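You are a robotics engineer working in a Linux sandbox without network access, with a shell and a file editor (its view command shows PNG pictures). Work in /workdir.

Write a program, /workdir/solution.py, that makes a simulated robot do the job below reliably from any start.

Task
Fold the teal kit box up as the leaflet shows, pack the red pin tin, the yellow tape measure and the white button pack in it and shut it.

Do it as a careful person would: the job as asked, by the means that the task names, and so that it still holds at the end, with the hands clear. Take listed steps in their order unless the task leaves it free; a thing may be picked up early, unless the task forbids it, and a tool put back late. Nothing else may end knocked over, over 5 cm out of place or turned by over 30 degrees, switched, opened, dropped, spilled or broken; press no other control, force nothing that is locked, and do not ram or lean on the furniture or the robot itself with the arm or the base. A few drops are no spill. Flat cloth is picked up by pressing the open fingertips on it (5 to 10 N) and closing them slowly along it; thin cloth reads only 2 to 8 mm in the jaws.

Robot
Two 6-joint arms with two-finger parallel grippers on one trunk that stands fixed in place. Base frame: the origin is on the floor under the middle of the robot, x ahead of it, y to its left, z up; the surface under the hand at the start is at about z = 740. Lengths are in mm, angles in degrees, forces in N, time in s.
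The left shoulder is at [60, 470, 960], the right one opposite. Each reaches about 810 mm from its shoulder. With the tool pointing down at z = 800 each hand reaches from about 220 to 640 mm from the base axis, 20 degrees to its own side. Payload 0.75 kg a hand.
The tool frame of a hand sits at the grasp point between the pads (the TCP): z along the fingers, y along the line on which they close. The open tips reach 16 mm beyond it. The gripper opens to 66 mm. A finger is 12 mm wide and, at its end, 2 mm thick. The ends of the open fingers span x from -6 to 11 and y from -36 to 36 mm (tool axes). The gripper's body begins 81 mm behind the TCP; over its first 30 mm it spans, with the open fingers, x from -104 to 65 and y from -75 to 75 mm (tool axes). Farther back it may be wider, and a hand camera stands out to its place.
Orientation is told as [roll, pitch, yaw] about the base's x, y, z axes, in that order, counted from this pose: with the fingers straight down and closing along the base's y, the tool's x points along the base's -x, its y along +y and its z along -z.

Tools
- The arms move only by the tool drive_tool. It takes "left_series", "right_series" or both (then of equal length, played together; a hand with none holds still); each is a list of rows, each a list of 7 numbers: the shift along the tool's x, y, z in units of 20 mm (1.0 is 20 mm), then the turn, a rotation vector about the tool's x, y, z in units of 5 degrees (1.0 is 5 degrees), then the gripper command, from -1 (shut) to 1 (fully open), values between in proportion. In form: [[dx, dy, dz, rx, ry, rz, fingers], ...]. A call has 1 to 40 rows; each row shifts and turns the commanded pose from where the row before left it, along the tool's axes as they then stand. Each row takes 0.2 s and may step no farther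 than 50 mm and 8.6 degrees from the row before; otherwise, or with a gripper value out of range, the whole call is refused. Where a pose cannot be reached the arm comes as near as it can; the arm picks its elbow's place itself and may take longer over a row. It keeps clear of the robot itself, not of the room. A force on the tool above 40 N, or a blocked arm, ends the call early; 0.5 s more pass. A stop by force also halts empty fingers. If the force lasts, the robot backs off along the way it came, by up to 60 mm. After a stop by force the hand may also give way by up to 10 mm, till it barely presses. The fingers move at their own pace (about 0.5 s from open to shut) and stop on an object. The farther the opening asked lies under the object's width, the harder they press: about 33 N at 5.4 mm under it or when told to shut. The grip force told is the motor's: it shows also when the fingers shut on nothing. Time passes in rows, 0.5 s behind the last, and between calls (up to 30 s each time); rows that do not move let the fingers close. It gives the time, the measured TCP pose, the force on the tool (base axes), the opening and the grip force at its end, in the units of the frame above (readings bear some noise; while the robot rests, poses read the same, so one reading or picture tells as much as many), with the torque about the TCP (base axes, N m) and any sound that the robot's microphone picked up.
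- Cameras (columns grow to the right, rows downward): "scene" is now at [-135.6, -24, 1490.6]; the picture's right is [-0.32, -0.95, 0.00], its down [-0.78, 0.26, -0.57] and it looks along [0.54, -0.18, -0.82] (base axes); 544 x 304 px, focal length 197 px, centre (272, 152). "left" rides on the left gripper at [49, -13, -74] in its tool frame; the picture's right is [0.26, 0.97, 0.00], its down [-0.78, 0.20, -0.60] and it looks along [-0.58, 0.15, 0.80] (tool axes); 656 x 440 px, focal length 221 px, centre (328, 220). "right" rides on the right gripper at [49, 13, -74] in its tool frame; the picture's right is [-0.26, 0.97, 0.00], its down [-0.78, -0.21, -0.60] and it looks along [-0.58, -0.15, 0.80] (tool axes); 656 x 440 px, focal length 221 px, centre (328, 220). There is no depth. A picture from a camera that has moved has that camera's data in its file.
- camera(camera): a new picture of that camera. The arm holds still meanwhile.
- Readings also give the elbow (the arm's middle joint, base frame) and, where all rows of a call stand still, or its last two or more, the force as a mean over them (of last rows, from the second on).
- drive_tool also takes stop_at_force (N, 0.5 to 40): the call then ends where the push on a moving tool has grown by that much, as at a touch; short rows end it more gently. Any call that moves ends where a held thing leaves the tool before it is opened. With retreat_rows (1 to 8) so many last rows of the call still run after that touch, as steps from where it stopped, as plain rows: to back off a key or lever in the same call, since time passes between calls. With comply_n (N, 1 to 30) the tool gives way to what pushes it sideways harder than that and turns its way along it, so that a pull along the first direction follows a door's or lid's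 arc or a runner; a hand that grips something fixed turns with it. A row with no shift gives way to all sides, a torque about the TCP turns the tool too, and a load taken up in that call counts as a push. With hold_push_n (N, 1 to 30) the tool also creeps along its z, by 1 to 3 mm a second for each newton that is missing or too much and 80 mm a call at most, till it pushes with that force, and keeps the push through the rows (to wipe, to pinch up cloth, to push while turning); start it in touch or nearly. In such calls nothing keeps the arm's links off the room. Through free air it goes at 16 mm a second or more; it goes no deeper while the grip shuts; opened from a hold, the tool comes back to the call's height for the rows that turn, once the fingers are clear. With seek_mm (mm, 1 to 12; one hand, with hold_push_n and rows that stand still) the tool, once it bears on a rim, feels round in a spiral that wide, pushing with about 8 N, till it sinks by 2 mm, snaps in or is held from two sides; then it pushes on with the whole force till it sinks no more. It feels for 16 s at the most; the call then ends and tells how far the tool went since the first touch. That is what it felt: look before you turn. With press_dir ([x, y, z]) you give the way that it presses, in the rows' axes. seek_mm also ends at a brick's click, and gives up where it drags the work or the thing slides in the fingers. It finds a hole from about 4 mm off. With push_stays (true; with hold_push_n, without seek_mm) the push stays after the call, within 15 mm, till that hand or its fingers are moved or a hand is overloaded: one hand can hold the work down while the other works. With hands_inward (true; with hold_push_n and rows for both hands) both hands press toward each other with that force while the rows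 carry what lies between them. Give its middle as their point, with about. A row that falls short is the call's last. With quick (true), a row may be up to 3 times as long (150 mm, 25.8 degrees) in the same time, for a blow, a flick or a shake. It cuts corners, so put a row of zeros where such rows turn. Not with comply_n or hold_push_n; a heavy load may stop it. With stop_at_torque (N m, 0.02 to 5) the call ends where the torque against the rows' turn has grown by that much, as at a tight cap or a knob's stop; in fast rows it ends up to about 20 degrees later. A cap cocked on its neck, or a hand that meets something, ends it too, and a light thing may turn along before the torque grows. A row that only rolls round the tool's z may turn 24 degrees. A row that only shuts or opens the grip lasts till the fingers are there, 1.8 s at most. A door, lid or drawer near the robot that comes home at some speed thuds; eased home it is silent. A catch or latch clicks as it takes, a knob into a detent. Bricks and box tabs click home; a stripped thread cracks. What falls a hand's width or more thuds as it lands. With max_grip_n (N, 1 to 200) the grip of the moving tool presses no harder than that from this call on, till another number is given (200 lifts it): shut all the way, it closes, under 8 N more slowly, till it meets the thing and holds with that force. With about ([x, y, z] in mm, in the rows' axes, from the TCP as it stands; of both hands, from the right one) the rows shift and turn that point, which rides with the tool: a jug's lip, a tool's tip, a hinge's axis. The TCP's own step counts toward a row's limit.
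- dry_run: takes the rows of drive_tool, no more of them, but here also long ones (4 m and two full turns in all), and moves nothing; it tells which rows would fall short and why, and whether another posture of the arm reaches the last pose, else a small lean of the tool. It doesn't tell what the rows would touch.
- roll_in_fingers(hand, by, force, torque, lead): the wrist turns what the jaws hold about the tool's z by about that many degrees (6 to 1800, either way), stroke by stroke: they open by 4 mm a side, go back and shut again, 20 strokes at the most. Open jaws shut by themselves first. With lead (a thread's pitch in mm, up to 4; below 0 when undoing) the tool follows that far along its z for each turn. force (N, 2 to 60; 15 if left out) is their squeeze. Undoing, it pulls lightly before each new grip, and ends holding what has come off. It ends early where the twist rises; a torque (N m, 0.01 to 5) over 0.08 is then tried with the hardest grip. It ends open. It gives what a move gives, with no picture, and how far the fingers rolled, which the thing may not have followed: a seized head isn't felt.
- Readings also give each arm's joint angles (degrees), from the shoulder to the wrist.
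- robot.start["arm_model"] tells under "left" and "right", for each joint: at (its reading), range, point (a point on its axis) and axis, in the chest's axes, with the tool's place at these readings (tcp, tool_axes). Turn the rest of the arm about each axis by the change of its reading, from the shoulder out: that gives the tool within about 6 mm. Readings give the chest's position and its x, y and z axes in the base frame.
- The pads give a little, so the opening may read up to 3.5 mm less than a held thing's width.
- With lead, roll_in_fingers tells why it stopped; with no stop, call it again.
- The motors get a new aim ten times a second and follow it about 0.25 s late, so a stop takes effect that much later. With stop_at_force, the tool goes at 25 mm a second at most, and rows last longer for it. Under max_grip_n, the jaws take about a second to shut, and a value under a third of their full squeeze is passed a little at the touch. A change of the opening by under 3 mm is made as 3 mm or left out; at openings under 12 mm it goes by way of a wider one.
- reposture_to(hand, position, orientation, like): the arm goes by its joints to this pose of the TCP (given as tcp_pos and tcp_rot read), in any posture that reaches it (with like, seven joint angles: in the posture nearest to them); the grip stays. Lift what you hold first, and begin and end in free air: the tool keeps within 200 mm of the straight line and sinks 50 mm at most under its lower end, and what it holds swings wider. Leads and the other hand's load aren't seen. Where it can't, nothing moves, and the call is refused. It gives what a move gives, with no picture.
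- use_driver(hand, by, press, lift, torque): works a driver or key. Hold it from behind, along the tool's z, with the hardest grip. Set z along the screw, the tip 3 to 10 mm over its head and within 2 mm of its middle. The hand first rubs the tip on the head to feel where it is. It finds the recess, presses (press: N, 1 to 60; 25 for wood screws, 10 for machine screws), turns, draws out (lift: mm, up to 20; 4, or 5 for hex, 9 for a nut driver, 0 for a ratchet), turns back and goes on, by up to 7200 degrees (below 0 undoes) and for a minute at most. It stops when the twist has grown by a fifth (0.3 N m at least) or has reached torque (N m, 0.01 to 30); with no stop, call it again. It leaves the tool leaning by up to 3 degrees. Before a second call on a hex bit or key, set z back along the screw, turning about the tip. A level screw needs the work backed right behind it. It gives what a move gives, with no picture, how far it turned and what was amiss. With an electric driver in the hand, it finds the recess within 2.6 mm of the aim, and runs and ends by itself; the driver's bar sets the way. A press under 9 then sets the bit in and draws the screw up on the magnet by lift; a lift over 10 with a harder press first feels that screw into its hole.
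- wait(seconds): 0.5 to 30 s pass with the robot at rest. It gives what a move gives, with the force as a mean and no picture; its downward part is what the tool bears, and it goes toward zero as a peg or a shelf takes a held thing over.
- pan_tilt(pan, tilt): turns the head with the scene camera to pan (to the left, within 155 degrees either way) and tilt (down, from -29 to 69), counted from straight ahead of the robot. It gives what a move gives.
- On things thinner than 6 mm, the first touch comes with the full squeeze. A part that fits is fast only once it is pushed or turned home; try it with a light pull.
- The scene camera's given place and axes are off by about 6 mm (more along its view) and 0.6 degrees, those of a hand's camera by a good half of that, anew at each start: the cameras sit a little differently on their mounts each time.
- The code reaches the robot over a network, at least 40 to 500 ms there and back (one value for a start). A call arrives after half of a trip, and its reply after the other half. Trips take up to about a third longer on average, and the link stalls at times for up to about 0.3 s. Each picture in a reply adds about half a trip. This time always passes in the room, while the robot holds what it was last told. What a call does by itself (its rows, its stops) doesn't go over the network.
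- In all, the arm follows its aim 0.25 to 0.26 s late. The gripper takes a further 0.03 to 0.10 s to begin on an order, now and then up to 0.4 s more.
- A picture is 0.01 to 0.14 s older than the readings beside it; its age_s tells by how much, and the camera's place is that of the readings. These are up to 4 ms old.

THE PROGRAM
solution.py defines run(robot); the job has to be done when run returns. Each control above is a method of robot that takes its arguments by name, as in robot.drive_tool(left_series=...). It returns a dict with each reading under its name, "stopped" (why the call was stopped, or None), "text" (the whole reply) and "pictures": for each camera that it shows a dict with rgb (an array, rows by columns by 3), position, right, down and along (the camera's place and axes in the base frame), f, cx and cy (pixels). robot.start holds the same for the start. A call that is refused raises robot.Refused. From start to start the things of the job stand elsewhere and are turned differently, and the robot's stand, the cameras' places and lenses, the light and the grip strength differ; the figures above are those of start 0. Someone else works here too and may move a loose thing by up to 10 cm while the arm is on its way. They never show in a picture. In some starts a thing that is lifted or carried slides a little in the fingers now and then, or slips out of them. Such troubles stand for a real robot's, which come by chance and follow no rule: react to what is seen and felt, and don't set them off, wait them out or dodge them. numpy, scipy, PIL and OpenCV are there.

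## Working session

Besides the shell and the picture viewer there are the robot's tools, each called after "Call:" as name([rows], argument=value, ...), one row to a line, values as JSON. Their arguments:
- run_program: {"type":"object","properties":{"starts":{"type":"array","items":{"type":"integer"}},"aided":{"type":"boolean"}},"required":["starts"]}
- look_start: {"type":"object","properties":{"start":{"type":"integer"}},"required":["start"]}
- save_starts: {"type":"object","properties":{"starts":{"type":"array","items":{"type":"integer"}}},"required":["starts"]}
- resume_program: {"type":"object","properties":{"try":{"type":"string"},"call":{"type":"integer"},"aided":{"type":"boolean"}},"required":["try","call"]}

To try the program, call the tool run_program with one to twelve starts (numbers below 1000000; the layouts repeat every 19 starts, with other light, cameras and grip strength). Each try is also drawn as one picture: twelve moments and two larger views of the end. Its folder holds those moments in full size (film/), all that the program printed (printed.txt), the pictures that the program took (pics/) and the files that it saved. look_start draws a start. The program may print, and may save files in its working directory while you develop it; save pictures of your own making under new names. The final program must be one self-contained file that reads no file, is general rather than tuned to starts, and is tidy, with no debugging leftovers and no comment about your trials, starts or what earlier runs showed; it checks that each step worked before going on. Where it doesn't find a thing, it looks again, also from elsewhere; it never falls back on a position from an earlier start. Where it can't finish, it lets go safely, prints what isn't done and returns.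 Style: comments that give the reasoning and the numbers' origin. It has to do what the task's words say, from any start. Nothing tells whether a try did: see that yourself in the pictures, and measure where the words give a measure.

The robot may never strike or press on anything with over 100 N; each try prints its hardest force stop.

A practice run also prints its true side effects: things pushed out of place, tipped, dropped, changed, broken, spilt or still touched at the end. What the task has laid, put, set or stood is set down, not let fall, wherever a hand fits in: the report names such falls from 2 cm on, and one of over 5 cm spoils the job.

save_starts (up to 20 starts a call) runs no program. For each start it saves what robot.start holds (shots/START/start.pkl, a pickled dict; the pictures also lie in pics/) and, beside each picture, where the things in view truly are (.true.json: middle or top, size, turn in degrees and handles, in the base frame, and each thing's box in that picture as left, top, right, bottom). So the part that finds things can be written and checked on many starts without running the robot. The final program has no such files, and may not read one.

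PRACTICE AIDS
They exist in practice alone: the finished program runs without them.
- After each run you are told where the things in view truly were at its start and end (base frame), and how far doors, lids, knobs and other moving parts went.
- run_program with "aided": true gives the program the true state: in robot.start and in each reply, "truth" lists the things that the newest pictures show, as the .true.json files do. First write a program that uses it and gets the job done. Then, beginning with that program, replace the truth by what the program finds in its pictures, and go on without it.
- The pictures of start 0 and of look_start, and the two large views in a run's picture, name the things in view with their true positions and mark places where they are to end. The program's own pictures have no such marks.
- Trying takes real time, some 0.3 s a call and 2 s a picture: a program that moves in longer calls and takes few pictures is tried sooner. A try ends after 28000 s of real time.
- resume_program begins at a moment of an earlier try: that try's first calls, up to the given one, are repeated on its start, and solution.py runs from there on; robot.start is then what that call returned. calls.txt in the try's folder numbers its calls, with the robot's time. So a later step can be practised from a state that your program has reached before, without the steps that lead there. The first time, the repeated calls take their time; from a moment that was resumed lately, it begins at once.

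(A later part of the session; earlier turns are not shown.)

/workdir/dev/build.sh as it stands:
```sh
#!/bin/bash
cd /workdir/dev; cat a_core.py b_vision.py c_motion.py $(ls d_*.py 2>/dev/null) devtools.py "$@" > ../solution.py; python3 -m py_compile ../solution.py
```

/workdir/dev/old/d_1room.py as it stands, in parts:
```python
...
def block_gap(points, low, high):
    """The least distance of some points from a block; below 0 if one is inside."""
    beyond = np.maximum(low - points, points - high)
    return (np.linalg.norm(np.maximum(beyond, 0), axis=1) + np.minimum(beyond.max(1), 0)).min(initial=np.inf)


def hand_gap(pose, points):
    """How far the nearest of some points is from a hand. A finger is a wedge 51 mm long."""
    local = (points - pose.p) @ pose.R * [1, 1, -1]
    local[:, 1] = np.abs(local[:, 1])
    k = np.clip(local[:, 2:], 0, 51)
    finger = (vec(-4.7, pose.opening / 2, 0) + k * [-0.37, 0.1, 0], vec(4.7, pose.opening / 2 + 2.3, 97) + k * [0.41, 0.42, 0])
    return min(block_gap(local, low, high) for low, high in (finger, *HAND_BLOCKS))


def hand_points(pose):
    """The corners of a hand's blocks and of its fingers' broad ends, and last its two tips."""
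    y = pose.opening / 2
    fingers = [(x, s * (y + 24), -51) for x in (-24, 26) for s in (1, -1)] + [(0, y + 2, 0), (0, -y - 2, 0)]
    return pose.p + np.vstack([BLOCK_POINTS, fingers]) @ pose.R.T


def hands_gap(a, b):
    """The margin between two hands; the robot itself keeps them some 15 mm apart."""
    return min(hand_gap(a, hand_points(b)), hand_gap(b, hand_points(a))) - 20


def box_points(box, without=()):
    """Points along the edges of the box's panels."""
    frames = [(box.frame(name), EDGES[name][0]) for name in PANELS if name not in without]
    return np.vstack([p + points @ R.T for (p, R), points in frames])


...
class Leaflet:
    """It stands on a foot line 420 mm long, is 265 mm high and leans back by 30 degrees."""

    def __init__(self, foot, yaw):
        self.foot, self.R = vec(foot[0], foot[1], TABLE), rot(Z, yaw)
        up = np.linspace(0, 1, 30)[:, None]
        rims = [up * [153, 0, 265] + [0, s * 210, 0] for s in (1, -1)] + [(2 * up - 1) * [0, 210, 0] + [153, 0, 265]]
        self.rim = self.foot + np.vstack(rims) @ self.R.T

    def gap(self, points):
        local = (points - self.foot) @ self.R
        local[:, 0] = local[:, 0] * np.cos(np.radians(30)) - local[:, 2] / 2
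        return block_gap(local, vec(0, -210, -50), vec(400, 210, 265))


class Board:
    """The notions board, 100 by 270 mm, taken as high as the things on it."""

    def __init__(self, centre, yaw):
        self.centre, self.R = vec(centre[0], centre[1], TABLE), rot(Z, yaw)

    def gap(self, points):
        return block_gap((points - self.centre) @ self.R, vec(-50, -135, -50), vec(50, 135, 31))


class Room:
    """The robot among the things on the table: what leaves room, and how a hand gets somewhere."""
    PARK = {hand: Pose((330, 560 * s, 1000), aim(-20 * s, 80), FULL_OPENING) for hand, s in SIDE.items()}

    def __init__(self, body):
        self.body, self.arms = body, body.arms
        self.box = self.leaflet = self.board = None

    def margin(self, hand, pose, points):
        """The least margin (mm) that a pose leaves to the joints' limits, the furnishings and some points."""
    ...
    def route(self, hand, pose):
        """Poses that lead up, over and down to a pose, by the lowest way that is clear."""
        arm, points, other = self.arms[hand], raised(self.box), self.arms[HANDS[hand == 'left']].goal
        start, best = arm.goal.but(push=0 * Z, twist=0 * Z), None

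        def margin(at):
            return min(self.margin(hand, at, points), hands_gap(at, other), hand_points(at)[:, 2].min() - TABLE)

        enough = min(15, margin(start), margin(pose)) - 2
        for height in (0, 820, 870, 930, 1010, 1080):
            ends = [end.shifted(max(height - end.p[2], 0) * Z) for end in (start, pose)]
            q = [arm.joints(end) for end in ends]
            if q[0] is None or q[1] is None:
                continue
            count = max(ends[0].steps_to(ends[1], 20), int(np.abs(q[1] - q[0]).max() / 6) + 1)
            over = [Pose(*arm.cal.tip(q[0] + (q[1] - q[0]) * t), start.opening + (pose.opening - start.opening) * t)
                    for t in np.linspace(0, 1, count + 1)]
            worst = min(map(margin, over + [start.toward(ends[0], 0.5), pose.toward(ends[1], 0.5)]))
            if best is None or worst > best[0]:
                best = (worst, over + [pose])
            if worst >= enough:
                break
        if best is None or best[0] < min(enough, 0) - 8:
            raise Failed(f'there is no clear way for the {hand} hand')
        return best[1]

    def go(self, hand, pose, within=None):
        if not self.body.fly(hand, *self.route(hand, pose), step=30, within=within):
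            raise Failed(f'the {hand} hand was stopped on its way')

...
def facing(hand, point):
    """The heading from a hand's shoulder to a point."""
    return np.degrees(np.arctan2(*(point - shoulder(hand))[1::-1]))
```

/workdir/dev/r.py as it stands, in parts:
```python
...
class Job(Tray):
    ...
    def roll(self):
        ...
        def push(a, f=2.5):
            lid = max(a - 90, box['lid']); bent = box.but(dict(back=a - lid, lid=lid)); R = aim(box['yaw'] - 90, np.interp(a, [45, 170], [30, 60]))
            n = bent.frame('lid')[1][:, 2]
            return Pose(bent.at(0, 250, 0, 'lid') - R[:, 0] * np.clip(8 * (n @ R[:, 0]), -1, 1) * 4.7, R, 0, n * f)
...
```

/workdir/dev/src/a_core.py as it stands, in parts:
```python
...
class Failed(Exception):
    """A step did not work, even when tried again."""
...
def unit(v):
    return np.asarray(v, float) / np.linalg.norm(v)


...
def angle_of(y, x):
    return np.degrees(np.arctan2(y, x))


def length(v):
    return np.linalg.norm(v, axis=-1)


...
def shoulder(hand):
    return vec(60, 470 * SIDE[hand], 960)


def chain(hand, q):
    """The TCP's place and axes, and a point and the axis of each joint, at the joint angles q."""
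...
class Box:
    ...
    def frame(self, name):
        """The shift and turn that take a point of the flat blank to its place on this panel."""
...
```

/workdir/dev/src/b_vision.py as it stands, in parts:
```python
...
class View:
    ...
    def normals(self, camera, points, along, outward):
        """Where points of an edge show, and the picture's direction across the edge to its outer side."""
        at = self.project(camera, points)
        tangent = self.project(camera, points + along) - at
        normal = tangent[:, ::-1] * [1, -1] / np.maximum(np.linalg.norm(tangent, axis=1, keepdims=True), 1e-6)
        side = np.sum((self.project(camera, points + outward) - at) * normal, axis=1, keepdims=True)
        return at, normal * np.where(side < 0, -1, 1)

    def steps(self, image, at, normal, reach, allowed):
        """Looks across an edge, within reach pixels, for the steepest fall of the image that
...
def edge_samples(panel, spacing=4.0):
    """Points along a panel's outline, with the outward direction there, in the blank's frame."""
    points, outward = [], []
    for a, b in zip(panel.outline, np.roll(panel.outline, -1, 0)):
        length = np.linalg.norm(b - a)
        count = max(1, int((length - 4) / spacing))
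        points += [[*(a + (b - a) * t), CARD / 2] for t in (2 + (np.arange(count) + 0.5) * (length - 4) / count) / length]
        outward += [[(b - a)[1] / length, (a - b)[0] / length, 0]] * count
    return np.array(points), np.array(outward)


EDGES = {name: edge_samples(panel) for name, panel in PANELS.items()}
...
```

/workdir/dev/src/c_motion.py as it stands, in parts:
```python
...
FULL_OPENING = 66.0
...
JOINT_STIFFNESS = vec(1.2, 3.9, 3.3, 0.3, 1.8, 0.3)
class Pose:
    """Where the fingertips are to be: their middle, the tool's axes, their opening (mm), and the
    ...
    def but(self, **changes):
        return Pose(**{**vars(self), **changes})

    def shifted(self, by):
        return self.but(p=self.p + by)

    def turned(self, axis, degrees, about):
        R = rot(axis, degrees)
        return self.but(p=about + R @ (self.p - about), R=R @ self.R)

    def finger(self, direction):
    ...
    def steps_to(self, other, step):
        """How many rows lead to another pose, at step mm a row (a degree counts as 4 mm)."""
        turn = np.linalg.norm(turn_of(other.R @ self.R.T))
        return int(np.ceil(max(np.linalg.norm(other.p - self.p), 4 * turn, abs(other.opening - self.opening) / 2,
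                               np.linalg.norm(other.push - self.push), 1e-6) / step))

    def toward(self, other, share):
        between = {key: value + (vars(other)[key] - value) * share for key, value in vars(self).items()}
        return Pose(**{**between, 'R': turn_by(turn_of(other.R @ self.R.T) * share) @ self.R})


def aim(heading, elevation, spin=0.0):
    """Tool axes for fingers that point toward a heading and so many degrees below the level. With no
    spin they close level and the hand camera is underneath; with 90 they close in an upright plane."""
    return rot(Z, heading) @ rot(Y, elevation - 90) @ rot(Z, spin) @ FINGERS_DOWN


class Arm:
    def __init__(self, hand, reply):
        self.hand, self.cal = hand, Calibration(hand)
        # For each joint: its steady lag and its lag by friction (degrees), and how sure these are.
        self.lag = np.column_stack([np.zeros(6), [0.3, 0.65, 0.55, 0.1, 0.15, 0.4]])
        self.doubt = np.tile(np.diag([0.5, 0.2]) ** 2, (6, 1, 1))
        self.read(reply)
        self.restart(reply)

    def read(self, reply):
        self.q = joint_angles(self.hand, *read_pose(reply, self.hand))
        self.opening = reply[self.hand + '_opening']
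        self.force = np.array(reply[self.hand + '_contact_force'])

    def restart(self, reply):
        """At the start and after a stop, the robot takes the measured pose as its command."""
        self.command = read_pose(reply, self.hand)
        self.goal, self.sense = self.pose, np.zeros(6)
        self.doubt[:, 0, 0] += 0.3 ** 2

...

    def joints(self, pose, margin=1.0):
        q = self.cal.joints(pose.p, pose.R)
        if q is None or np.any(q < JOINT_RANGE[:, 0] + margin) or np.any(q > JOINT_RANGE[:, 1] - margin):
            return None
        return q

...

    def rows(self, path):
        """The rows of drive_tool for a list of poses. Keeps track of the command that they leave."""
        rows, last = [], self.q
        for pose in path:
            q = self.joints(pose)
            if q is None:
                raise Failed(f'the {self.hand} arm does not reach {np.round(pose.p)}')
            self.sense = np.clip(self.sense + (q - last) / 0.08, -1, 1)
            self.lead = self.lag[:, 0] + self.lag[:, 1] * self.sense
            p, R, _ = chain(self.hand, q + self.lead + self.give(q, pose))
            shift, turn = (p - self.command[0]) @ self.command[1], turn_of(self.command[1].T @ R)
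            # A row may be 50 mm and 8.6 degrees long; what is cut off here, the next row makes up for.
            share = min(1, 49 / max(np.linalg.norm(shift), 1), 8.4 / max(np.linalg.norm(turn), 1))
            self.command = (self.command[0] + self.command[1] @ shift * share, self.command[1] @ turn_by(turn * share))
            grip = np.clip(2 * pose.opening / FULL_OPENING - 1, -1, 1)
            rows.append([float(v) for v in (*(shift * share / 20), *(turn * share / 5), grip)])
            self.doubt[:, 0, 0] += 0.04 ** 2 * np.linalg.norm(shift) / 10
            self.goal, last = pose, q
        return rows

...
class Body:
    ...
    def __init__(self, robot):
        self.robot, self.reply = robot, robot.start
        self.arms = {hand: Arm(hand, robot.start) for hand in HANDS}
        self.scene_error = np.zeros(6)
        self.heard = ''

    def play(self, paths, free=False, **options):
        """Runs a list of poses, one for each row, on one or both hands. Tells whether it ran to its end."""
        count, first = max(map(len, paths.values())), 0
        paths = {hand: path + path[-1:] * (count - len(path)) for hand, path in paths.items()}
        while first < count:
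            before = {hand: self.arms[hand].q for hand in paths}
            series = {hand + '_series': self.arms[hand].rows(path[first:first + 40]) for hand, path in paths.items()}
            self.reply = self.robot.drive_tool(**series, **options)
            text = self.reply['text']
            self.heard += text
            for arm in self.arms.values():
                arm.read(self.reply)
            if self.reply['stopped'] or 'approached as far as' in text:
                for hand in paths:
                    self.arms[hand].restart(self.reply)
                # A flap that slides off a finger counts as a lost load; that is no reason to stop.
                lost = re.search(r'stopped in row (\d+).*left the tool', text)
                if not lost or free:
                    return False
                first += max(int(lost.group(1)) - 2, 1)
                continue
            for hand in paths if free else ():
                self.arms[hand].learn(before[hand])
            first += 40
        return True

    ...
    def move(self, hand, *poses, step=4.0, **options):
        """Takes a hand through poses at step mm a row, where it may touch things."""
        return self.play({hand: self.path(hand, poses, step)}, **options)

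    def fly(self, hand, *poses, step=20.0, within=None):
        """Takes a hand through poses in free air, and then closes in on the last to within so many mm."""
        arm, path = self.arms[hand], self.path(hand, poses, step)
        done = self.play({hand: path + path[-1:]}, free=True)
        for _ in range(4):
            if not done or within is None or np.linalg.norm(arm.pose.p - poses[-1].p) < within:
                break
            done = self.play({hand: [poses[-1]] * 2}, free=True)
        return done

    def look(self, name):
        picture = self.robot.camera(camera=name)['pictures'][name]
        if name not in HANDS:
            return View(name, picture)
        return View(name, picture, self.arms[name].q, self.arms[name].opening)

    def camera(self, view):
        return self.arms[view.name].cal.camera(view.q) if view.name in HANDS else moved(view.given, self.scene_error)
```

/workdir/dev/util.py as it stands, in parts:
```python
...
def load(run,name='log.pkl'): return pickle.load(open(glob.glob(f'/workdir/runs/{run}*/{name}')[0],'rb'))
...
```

```bash
cd /workdir/dev/src
python3 - <<'E'
p='b_vision.py'; s=open(p).read()
s=s.replace('''        length = np.linalg.norm(b - a)
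        count = max(1, int((length - 4) / spacing))
        points += [[*(a + (b - a) * t), CARD / 2] for t in (2 + (np.arange(count) + 0.5) * (length - 4) / count) / length]
        outward += [[(b - a)[1] / length, (a - b)[0] / length, 0]] * count''','''        span, along = length(b - a) - 4, unit(b - a)
        count = max(1, int(span / spacing))
        points += [[*(a + along * t), CARD / 2] for t in 2 + (np.arange(count) + 0.5) * span / count]
        outward += [[along[1], -along[0], 0]] * count''')
open(p,'w').write(s)

p='c_motion.py'; s=open(p).read()
s=s.replace('''    def turned(self, axis, degrees, about):
        R = rot(axis, degrees)
        return self.but(p=about + R @ (self.p - about), R=R @ self.R)
''','''    def free(self, above=0.0):
        return self.but(p=self.p + above * Z, push=0 * Z, twist=0 * Z)

    def placed(self, placing):
        """From the frame of a box to that of the room; for an array of placings, a stack of poses."""
        R = rot(Z, placing[..., 2])
        return Pose(R @ self.p + placing * [1, 1, 0], R @ self.R, self.opening, R @ self.push, R @ self.twist)
''')
a=s.index('    def joints(self, pose, margin'); b=s.index('    def rows(self')
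s=s[:a]+'''    def joints(self, pose):
        return self.cal.joints(pose.p, pose.R)

    def reaches(self, pose):
        return inside_range(self.joints(pose)) > 1

    def give(self, q, pose):
        """How far the joints yield to the load on the fingertips."""
        p, R, joints = chain(self.hand, q)
        moments = [np.sum(axis * (np.cross(p + R @ TIP - point, pose.push) + pose.twist), -1) for point, axis in joints]
        return np.stack(moments, -1) / 1000 / JOINT_STIFFNESS

'''+s[b:]
s=s.replace('''            if q is None:
                raise Failed(f'the {self.hand} arm does not reach {np.round(pose.p)}')
''','''            if inside_range(q) < -6:
                raise Failed(f'the {self.hand} arm does not reach {np.round(pose.p)}')
''')
s=s.replace('''class Arm:
''','''def inside_range(q):
    """By how many degrees the joint that is nearest to an end of its range stays short of it."""
    return np.minimum(q - JOINT_RANGE[:, 0], JOINT_RANGE[:, 1] - q).min(-1)


class Arm:
''')
s=s.replace('''        self.goal, self.sense = self.pose, np.zeros(6)
''','''        self.goal, self.sense, self.ahead = self.pose, np.zeros(6), np.zeros(3)
''')
s=s.replace('''            self.lead = self.lag[:, 0] + self.lag[:, 1] * self.sense
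            p, R, _ = chain(self.hand, q + self.lead + self.give(q, pose))''','''            p, R, _ = chain(self.hand, q + self.lag[:, 0] + self.lag[:, 1] * self.sense + self.give(q, pose))''')
s=s.replace('''    def fly(self, hand, *poses, step=20.0, within=None):
        """Takes a hand through poses in free air, and then closes in on the last to within so many mm."""
        arm, path = self.arms[hand], self.path(hand, poses, step)
''','''    def follow(self, hand, poses, every=1, limit=(14, 10), step=6.0, **options):
        """Takes a hand through poses under load. The arm is soft, so after every few poses its command is
        set further ahead by a share of what it lacks, up to a limit (mm; sideways, and up or down)."""
        arm = self.arms[hand]
        for first in range(0, len(poses), every):
            some = poses[first:first + every]
            if not self.move(hand, *[pose.shifted(arm.ahead) for pose in some], step=step, **options):
                return False
            ahead = arm.ahead + 0.65 * (some[-1].p - arm.pose.p)
            arm.ahead = vec(*ahead[:2] * min(1, limit[0] / max(length(ahead[:2]), 1e-6)), np.clip(ahead[2], -limit[1], limit[1]))
        return True

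    def fly(self, hand, *poses, step=20.0, within=None):
        """Takes a hand through poses in free air, and then closes in on the last to within so many mm."""
        arm, path = self.arms[hand], self.path(hand, poses, step)
        arm.ahead = np.zeros(3)
''')
s=s.replace('np.linalg.norm(','length(')
open(p,'w').write(s)
E
cat > d_room.py <<'E'


# ---------------------------------------------------------------------------------------------
# Keeping clear. The hand is a few blocks in the tool frame, as (x, |y|, distance behind the tips).
# ---------------------------------------------------------------------------------------------
HAND_BLOCKS = np.array([[[-30, -1, 97], [31, 75, 141]],      # the rail of the fingers
                        [[28, -1, 81], [61, 34, 108]],       # the hand camera
                        [[-108, -1, 111], [-28, 23, 158]],   # the housing opposite to it
                        [[-36, -1, 141], [32, 34, 240]]],    # the wrist
                       float)
BLOCK_POINTS = np.array([(x, y, -back) for low, high in HAND_BLOCKS for x in (low[0], high[0])
                         for y in (-high[1], high[1]) for back in (low[2], high[2])])
# The robot stops a hand that, by its own readings, comes nearer to its deck than this x, below this height.
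DECK_EDGE, DECK_TOP = 177.0, 885.0
# A margin (mm) that is good enough; more counts for nothing.
AMPLE = 12.0


def block_gap(points, low, high):
    """The least distance of some points from a block; below 0 if one is inside."""
    beyond = np.maximum(low - points, points - high)
    return (length(np.maximum(beyond, 0)) + np.minimum(beyond.max(-1), 0)).min(-1, initial=np.inf)


def hand_gap(pose, points):
    """How far the nearest of some points is from a hand. A finger is a wedge 51 mm long."""
    local = (points - pose.p) @ pose.R * [1, 1, -1]
    local[:, 1] = np.abs(local[:, 1])
    k = np.clip(local[:, 2:], 0, 51)
    finger = (vec(-4.7, pose.opening / 2, 0) + k * [-0.37, 0.1, 0],
              vec(4.7, pose.opening / 2 + 2.3, 97) + k * [0.41, 0.42, 0])
    return min(block_gap(local, low, high) for low, high in (finger, *HAND_BLOCKS))


def hand_points(pose):
    """The corners of a hand's blocks and of its fingers' broad ends, and last its two tips."""
    y = pose.opening / 2
    fingers = [(x, s * (y + 24), -51) for x in (-24, 26) for s in (1, -1)] + [(0, y + 2, 0), (0, -y - 2, 0)]
    return pose.p[..., None, :] + np.vstack([BLOCK_POINTS, fingers]) @ np.swapaxes(pose.R, -1, -2)


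def hands_gap(a, b):
    """The margin between two hands; the robot itself keeps them some 15 mm apart."""
    def outline(pose):
        corners = hand_points(pose)
        blocks = corners[:len(BLOCK_POINTS)].reshape(-1, 8, 1, 3)
        return np.vstack([corners, ((blocks + blocks.transpose(0, 2, 1, 3)) / 2).reshape(-1, 3)])
    return min(hand_gap(a, outline(b)), hand_gap(b, outline(a))) - 18


def box_points(box, without=()):
    """Points along the edges of the box's panels."""
    frames = [(box.frame(name), EDGES[name][0]) for name in PANELS if name not in without]
    return np.vstack([p + points @ R.T for (p, R), points in frames])


def raised(box, without=()):
    points = box_points(box, without)
    return points[points[:, 2] > TABLE + 8]


def clearance(poses, points):
    """The least gap that some poses of a hand leave to some points and, but for the fingers, to the table."""
    return min(min(hand_gap(pose, points), hand_points(pose)[:len(BLOCK_POINTS), 2].min() - TABLE + 5) for pose in poses)


def touching(point, R, push, toward=-Z):
    """The pose in which the shut fingertips bear on a point, with the corner that lies toward a direction."""
    return Pose(point - R[:, 0] * np.clip(8 * toward @ R[:, 0], -1, 1) * 4.7, R, 0, push)


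def facing(hand, point):
    """The heading from a hand's shoulder to a point."""
    return angle_of(*(point - shoulder(hand))[1::-1])


def other(hand):
    return HANDS[hand == 'left']


class Leaflet:
    """It stands on a foot line 420 mm long, is 265 mm high and leans back by 30 degrees."""

    def __init__(self, foot, yaw):
        self.foot, self.R = vec(foot[0], foot[1], TABLE), rot(Z, yaw)

    def gap(self, points, beside=0.0):
        local = (points - self.foot) @ self.R
        local[..., 0] = local[..., 0] * cos(30) - local[..., 2] * sin(30)
        return block_gap(local, vec(0, -210 - beside, -50), vec(400, 210 + beside, 265 + beside)) - 4


class Board:
    """The notions board, 100 by 270 mm, taken as high as the things on it."""

    def __init__(self, centre, yaw):
        self.centre, self.R = vec(centre[0], centre[1], TABLE), rot(Z, yaw)

    def gap(self, points):
        return block_gap((points - self.centre) @ self.R, vec(-50, -135, -50), vec(50, 135, 31))


class Room:
    """The robot among the things on the table: what leaves room, and how a hand gets somewhere."""
    PARK = {'left': Pose((330, 520, 1000), aim(-30, 80), FULL_OPENING),
            'right': Pose((330, -330, 980), aim(50, 75), FULL_OPENING)}

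    def __init__(self, body):
        self.body, self.arms = body, body.arms
        self.box = self.leaflet = self.board = None

    def margin(self, hand, pose, fingers_clear=True):
        """The least margin (mm) that a pose, or each of a stack, leaves to the joints' limits and the furnishings."""
        arm = self.arms[hand]
        q = arm.joints(pose)
        # A joint's degree counts as 3 mm; 4 degrees stay in hand for sag and pressing.
        reach = 3 * (inside_range(q) - 4)
        p, R, joints = chain(hand, q + arm.lag[:, 0] + arm.give(q, pose))
        corners = hand_points(pose)
        both = np.concatenate([corners + 10 * X, hand_points(pose.but(p=p + R @ TIP, R=R))], -2)
        deck = np.maximum(both[..., 0] - DECK_EDGE, both[..., 2] - DECK_TOP).min(-1)
        elbow, wrist = joints[2][0][..., None, :], joints[3][0][..., None, :]
        forearm = wrist + (elbow - wrist) * np.linspace(0, 0.6, 4)[:, None]
        # Only the hand's corners are tested, so the leaflet is taken a little wider and higher than it is.
        return np.min([reach, deck, self.leaflet.gap(corners, 20), self.leaflet.gap(forearm) - 45,
                       self.board.gap(corners[..., :None if fingers_clear else len(BLOCK_POINTS), :])], axis=0)

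    def lying_margin(self, box, placings):
        """The margin that the box itself leaves to the leaflet and the board, at each of some placings."""
        flat = box.placed(0 * Z)
        points = np.vstack([flat.at(*corner, 0, name) for name, panel in PANELS.items()
                            for corner in np.vstack([panel.outline, (panel.outline + np.roll(panel.outline, 1, 0)) / 2])])
        points = points[length(points[:, :2] / [88, 120]) > 1]
        points = points @ np.swapaxes(rot(Z, placings[..., 2]), -1, -2) + (placings * [1, 1, 0])[..., None, :]
        return np.minimum(self.leaflet.gap(points, 5), self.board.gap(points) - 4)

    def route(self, hand, pose):
        """Poses that lead up, over and down to a pose, by the lowest way that is clear."""
        arm, points, neighbour = self.arms[hand], raised(self.box), self.arms[other(hand)].goal
        start, best = arm.goal.free(), None

        def margin(at):
            gap = hands_gap(at, neighbour) if length(at.p - neighbour.p) < 520 else np.inf
            return min(self.margin(hand, at), hand_gap(at, points), gap, hand_points(at)[:, 2].min() - TABLE)

        enough = min(15, margin(start), margin(pose)) - 2
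        for height in (0, 820, 870, 930, 1010, 1080):
            ends = [end.shifted(max(height - end.p[2], 0) * Z) for end in (start, pose)]
            if height and not all(map(arm.reaches, ends)):
                continue
            first, last = map(arm.joints, ends)
            count = max(ends[0].steps_to(ends[1], 30), int(np.abs(last - first).max() / 7) + 1)
            over = [Pose(*arm.cal.tip(first + (last - first) * t), start.opening + (pose.opening - start.opening) * t)
                    for t in np.linspace(0, 1, count + 1)]
            worst = min(map(margin, over + [start.toward(ends[0], 0.5), pose.toward(ends[1], 0.5)]))
            if best is None or worst > best[0]:
                best = (worst, over + [pose])
            if worst >= enough:
                break
        return best[1] if best[0] > min(enough, 0) - 6 else None

    def go(self, hand, pose, within=None):
        """Takes a hand to a pose through free air; the other hand is parked if it bars the way."""
        for _ in range(3):
            route = self.route(hand, pose)
            if route is None and pose is not self.PARK[hand]:
                self.park(other(hand))
                route = self.route(hand, pose)
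            if route is None:
                raise Failed(f'there is no clear way for the {hand} hand')
            if self.body.fly(hand, *route, step=32, within=within):
                return
            self.body.move(hand, self.arms[hand].pose.free(25), step=8)
        raise Failed(f'the {hand} hand was stopped on its way')

    def park(self, hand):
        if length(self.arms[hand].goal.p - self.PARK[hand].p) > 5:
            self.go(hand, self.PARK[hand])

    def press(self, hand, pose):
        """Comes down on a pose from above and takes up its push."""
        self.go(hand, pose.free(10), within=2)
        self.body.move(hand, pose.free(), pose, step=4)

    def let_go(self, hand, rise=25.0):
        """Takes the push off where the hand stands, so that the springy arm does not drag the box."""
        arm = self.arms[hand]
        here = arm.pose.but(opening=arm.goal.opening)
        self.body.move(hand, here.but(push=arm.goal.push / 2), here, here.free(rise), step=6)
E
cat > e_place.py <<'E'


# ---------------------------------------------------------------------------------------------
# Placing the box. The strip between the deck and the leaflet is hardly wider than the blank, so
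# before a step the box is slid, if need be, to a place that leaves room for it and for the next.
# ---------------------------------------------------------------------------------------------
# Fingers hold on card about twice as well as card holds on the table (0.8 against 0.4).
TABLE_FRICTION, SLIDING_PRESS = 0.4, 9.0
PLACINGS = np.stack(np.meshgrid(np.arange(264, 470, 6.0), np.arange(-40, 301, 20.0), np.arange(-30, 26, 5.0)), -1).reshape(-1, 3)


class Way:
    """One way of doing a step: its settings, each hand's key poses in the frame of the box (the first is
    where it hovers and looks), and the gap that these leave to the box and between the hands.
    A step is given as a function that yields its ways for a box, the best liked first."""

    def __init__(self, settings, poses, gap):
        self.settings, self.poses, self.gap = settings, poses, gap
        if len(poses) == 2:
            self.gap = min(gap, *(hands_gap(a, b) for a in poses['left'][1:] for b in poses['right'][1:]) )


class Placer(Room):
    def rate(self, step, placings):
        """For each placing of the box, the best margin among a step's ways, and the way that has it."""
        best, chosen = np.full(len(placings), -25.0), np.full(len(placings), None)
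        for way in step(self.box.placed(0 * Z)):
            margin = np.full(len(placings), min(way.gap, AMPLE))
            for hand, poses in way.poses.items():
                for pose in poses[::-1]:
                    rivals = margin > best + 1
                    if rivals.any():
                        margin[rivals] = np.minimum(margin[rivals], self.margin(hand, pose.placed(placings[rivals])))
            better = margin > best + 1
            best[better], chosen[better] = margin[better], way
            if best.min() >= AMPLE - 1:
                break
        return best, chosen

    def choose(self, step):
        margins, ways = self.rate(step, self.box.placing[None])
        return margins[0], ways[0]

    def handles(self, hand, boxes):
        """Where a hand can press on the box all through a list of placings: the margin and the poses."""
        box = boxes[0]
        if hand == 'left':
            spots = [(u, v) for v in (200, 150, 245) for u in (0, 45, -45)] if box['back'] < 4 else []
        else:
            spots = [(u, v) for v in ((-105,) if box['front'] < 4 else ()) + (-20, 25) for u in (0, 40, -40)]
        ends, best = [(i, raised(boxes[i])) for i in (0, -1)], (-np.inf, None)
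        for u, v in spots:
            for elevation in (85, 72, 58, 46):
                R = aim(facing(hand, box.at(u, v)), elevation)
                poses = [touching(placed.at(u, v, CARD), R, -SLIDING_PRESS * Z) for placed in boxes]
                margin = min(min(self.margin(hand, poses[i]), clearance([poses[i]], points)) for i, points in ends)
                if margin > best[0]:
                    best = (margin, poses)
                if margin > 8:
                    return best
        return best

    def slide_path(self, end):
        """Placings that lead from the box's to another, past the leaflet and the board: margin and boxes."""
        start = self.box.placing
        near = min(start[0], end[0])
        best, allowed = (-np.inf, None), min(*self.lying_margin(self.box, np.array([start, end])), 5) - 2
        for via in (start, vec(near, end[1], start[2]), vec(near, start[1], end[2]), vec(near, *np.maximum(start, end)[1:])):
            path = [start]
            for corner in (via, end):
                count = int(np.ceil(length((corner - path[-1]) * [1, 1, 4]) / 6))
                path += list(np.linspace(path[-1], corner, count + 1)[1:])
            margin = self.lying_margin(self.box, np.array(path)).min() - allowed
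            if margin > best[0]:
                best = (margin, [self.box.placed(placing) for placing in path])
            if margin >= 0:
                break
        return best

    def best_placing(self, step, later):
        """Where the box should go for a step, with an eye to some later steps."""
        # The table ends 375 mm before the leaflet.
        placings = PLACINGS[PLACINGS[:, 0] >= min(self.box['x'], self.leaflet.foot[0] - 260)]
        lying = self.lying_margin(self.box, placings)
        placings, lying = placings[lying > 0], lying[lying > 0]
        margin = np.minimum(self.rate(step, placings)[0], lying)
        good = margin > margin.max() - 6
        placings, worth = placings[good], margin[good]
        # A mm of margin is worth 25 mm of sliding, and a slide that is saved about 150 mm.
        worth -= length((placings - self.box.placing) * [1, 1, 3]) / 25
        share = np.ones(len(placings))
        for following in later:
            share = np.minimum(share, np.clip((self.rate(following, placings)[0] + 2) / 10, 0, 1))
            worth += 6 * share
        best = (-np.inf, None)
        for i in np.argsort(-worth)[:60]:
            if worth[i] <= best[0]:
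                break
            ends = [self.box, self.box.placed(placings[i])]
            lack = min(0, self.slide_path(placings[i])[0], *(self.handles(hand, ends)[0] for hand in HANDS))
            if worth[i] + 3 * lack > best[0] and lack > -8:
                best = (worth[i] + 3 * lack, placings[i])
        return best[1]

    def slide(self, placing):
        """Both hands press on the box and take it to a placing."""
        body, arms, boxes = self.body, self.arms, self.slide_path(placing)[1]
        paths = {hand: self.handles(hand, boxes)[1] for hand in HANDS}
        for hand, path in paths.items():
            self.go(hand, path[0].free(70))
        self.observe(*HANDS)
        if length(self.box.placing - boxes[0].placing) > 6:
            return
        for hand, path in paths.items():
            body.fly(hand, path[0].free(10), within=2)
        body.play({hand: body.path(hand, [path[0].free(), path[0]], 3) for hand, path in paths.items()})
        body.play({hand: [b.but(push=b.push + (b.p - a.p) / max(length(b.p - a.p), 2) * TABLE_FRICTION * SLIDING_PRESS)
                          for a, b in zip(path, path[1:])] for hand, path in paths.items()})
        # The arms are soft, so they are led on by what they still lack.
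        for _ in range(3):
            lack = {hand: (paths[hand][-1].p - arms[hand].pose.p) * [1, 1, 0] for hand in HANDS}
            if max(map(length, lack.values())) < 2.5:
                break
            body.play({hand: body.path(hand, [arms[hand].goal.shifted(lack[hand])], 3) for hand in HANDS})
        ends = {hand: paths[hand][-1].but(p=arms[hand].pose.p) for hand in HANDS}
        body.play({hand: body.path(hand, [end, end.free(), end.free(15)], 5) + body.path(hand, [end.free(70)], 20)[-3:]
                   for hand, end in ends.items()})
        self.box = boxes[-1]
        self.observe(*HANDS)

    def get_ready(self, step, later=()):
        """Makes room for a step, takes the hands to where they hover for it, and looks at the box from
        there, since it may have been moved meanwhile. Gives the settings of the best way to do the step."""
        slides = 0
        for _ in range(10):
            margin, way = self.choose(step)
            if margin < -2 * slides and slides < 5:
                placing, slides = self.best_placing(step, later), slides + 1
                if placing is not None and length(placing - self.box.placing) > 4:
                    self.slide(placing)
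                continue
            if margin < -10:
                break
            hovers = {hand: poses[0].placed(self.box.placing) for hand, poses in way.poses.items()}
            away = [hand for hand, pose in hovers.items() if self.arms[hand].goal.steps_to(pose, 45) > 1]
            if not away and self.body.looked:
                return way.settings
            for hand in HANDS:
                if hand not in hovers or hand in away and len(hovers) == 2 and hands_gap(self.arms[hand].goal, hovers[other(hand)]) < 10:
                    self.park(hand)
            for hand in away:
                self.go(hand, hovers[hand])
            self.observe(*hovers)
        raise Failed('there is no room on the table for the next step')
E
sed -i 's/for b in poses\[.right.\]\[1:\]) )/for b in poses['"'"'right'"'"'][1:]))/' e_place.py
cat > f_stroke.py <<'E'


# ---------------------------------------------------------------------------------------------
# Folding a flap with one hand. One fingertip pins the card just inside the crease, the other takes
# the flap's edge, and the hand leans over about the first; so the blank is not pushed about.
# ---------------------------------------------------------------------------------------------
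# A crease that was bent to an angle springs back to SET_SHARE of what lay beyond SET_FROM degrees.
SET_SHARE, SET_FROM = 0.6, 14.0
# A crease's spring (N mm for each degree and each mm of its length).
CREASE_STIFFNESS = 0.047
# At a greater lean the rail of the fingers would come down on the card.
MOST_LEAN = 50.0
# Where along its crease a flap may be taken, and the heading of a hand that closes across it.
GRIPS = {'far': ((0, 55, -55), -90), 'near': ((0, 55, -55), -90), 'far wing': ((-205, -240), -90),
         'near wing': ((205, 240), -90), 'tuck': ((0, 40, -40), 0)}


def set_after(bend):
    return SET_SHARE * (bend - SET_FROM)


def crease_moment(name, now, bend):
    """What it takes (N mm) to bend a crease that rests at one angle to another."""
    panel = PANELS[name]
    return CREASE_STIFFNESS * np.ptp(panel.outline @ panel.axis[:2]) * max(bend - max(now, set_after(bend)), 0)


class Stroke:
    """One stroke on a flap, at a place along its crease."""

    def __init__(self, box, name, along):
        panel = PANELS[name]
        self.name, self.set = name, max(box[name], 0.0)
        self.span = np.max((panel.outline - panel.crease[:2]) @ panel.outward[:2])
        self.outward, self.axis = box.R @ panel.outward, box.R @ panel.axis
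        self.crease = box.at(*(panel.crease + along * panel.axis)[:2], CARD)
        self.upright = aim(box['yaw'] + GRIPS[name][1], 90)
        # The outer tip has to come down beyond the flap's edge, which is less sure when it is raised.
        beyond = self.span * cos(self.set) + 4 + 4 * sin(self.set)
        # A flap that lies flat is held by friction alone; then the inner tip is safest in the crease.
        self.flat = self.set < 17
        self.inset = 4 if self.flat else min(FULL_OPENING - beyond, 42)
        self.opening = min(self.inset + beyond + 1, FULL_OPENING)
        self.lean = np.interp(self.inset, [26, 42], [MOST_LEAN, 42])
        self.caught = self.span * sin(self.set)
        self.start = self.pose(-np.degrees(CARD / self.opening), self.opening, 0)
        self.hover = self.start.but(opening=FULL_OPENING).free(80)

    def pose(self, lean, opening, press, bend=0.0):
        turn = rot(self.axis, lean)
        half = turn @ self.outward * opening / 2
        return Pose(self.crease - self.inset * self.outward + half, turn @ self.upright, opening, -press * Z,
                    np.cross(half, press * Z) + self.axis * crease_moment(self.name, self.set, bend))

    def opening_for(self, lean, bend):
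        """The opening at which the outer finger holds the flap at an angle, by its face or else by its tip."""
        crease = vec(self.inset * cos(lean) - CARD / 2 * sin(lean), -self.inset * sin(lean) - CARD / 2 * cos(lean))
        along = vec(cos(bend - lean), sin(bend - lean))
        root = crease + CARD / 2 * vec(along[1], -along[0])
        edge = root + self.span * along
        tip = root + along * min(self.span, -root[1] / max(along[1], 0.01))
        return max(edge[0] - 0.1 * edge[1], tip[0])

    def holding(self, lean, bend, press):
        return self.pose(lean, self.opening_for(lean, bend), press, bend)

    def carried(self, lean):
        """The flap's angle at a lean, while its edge sticks to the finger where it was caught."""
        sine = (self.caught + self.inset * sin(lean)) / self.span
        return max(self.set, lean + min(np.degrees(np.arcsin(min(sine, 1))), 60))


def strokes_on(name):
    """The step of folding a flap: the strokes that it takes from here on, at any place along the crease."""
    def step(box):
        points = raised(box, [part for part, panel in PANELS.items() if name in (part, panel.parent)])
        for hand in HANDS if name in ('far', 'near') else ('left',):
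            for along in GRIPS[name][0]:
                now, last = Stroke(box, name, along), Stroke(box.but({name: max(box[name], 70)}), name, along)
                poses = [now.hover, now.pose(-3 * now.flat, now.opening, 20),
                         now.holding(now.lean, now.carried(now.lean), 16), last.holding(last.lean, 140, 14)]
                yield Way((hand, along), {hand: poses}, clearance(poses[:3], points))
    return step


class Folder(Placer):
    def stroke(self, name, hand, along, bend, squeeze):
        body, stroke = self.body, Stroke(self.box, name, along)
        lean, reached, leans = stroke.lean, stroke.carried(stroke.lean), np.linspace(0, stroke.lean, 11)
        body.fly(hand, stroke.start.free(stroke.caught + 12), within=1.2)
        if stroke.caught > 10:
            body.fly(hand, stroke.start.free(10), step=10, within=1.5)
        easing = []
        if stroke.flat:
            # The jaws shut on the rim with 10 N, enough for friction to lift it as the hand leans.
            body.move(hand, stroke.start, stroke.pose(-3, stroke.opening, 20), step=3)
            path = [stroke.holding(-2.5, stroke.set, 20)] * 6 + [stroke.holding(a, stroke.carried(a), 20 - a / 8) for a in leans]
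            body.play({hand: [pose.but(opening=30) for pose in path]}, max_grip_n=10)
        else:
            body.move(hand, stroke.start, stroke.pose(0, stroke.opening, 16), step=3)
            path = [stroke.holding(a, stroke.carried(a), 16 - a / 25) for a in leans]
            body.move(hand, *[pose.but(opening=pose.opening + 1) for pose in path], step=12, max_grip_n=18)
            # Only a flap that stands steeply against the finger slides on it; a flatter one would jam.
            if stroke.set > 33:
                folding = [stroke.holding(lean, a, 14) for a in np.arange(bend, min(reached, bend - 1), -6)[::-1]]
                body.play({hand: body.path(hand, folding, 10) + folding[-1:] * 3}, max_grip_n=squeeze)
                easing = [stroke.pose(lean, stroke.opening_for(lean, reached), 5)]
        wide = np.minimum(stroke.opening_for(lean, reached) + vec(6, 14), FULL_OPENING)
        body.move(hand, *easing, stroke.pose(lean - 22, wide[0], 6), stroke.pose(lean - 32, wide[1], 0),
                  stroke.pose(8, stroke.opening, 0).free(8), step=10)
        body.fly(hand, stroke.hover)
        self.box = self.box.but({name: max(stroke.set, min(set_after(bend if easing else reached), 85))})
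        self.observe(hand)

    def fold(self, name, wanted, enough, bend, squeeze, later):
        """Strokes a flap till it rests at the wanted angle; a lesser one is enough once it gains no more."""
        gain = np.inf
        for _ in range(12):
            before = self.box[name]
            if before >= wanted or before >= enough and gain < 2.5:
                return
            self.stroke(name, *self.get_ready(strokes_on(name), later), bend, squeeze)
            gain = self.box[name] - before
        if self.box[name] < enough:
            raise Failed(f'the {name} flap does not stay folded')
E
python3 - <<'E'
p='/workdir/dev/src/c_motion.py'; s=open(p).read()
s=s.replace("        self.heard = ''\n","        self.heard, self.looked = '', False\n")
s=s.replace("            self.heard += text\n","            self.heard, self.looked = self.heard + text, False\n")
s=s.replace("""        picture = self.robot.camera(camera=name)['pictures'][name]
""","""        picture, self.looked = self.robot.camera(camera=name)['pictures'][name], True
""")
open(p,'w').write(s)
E
```

```text
(no output)
```

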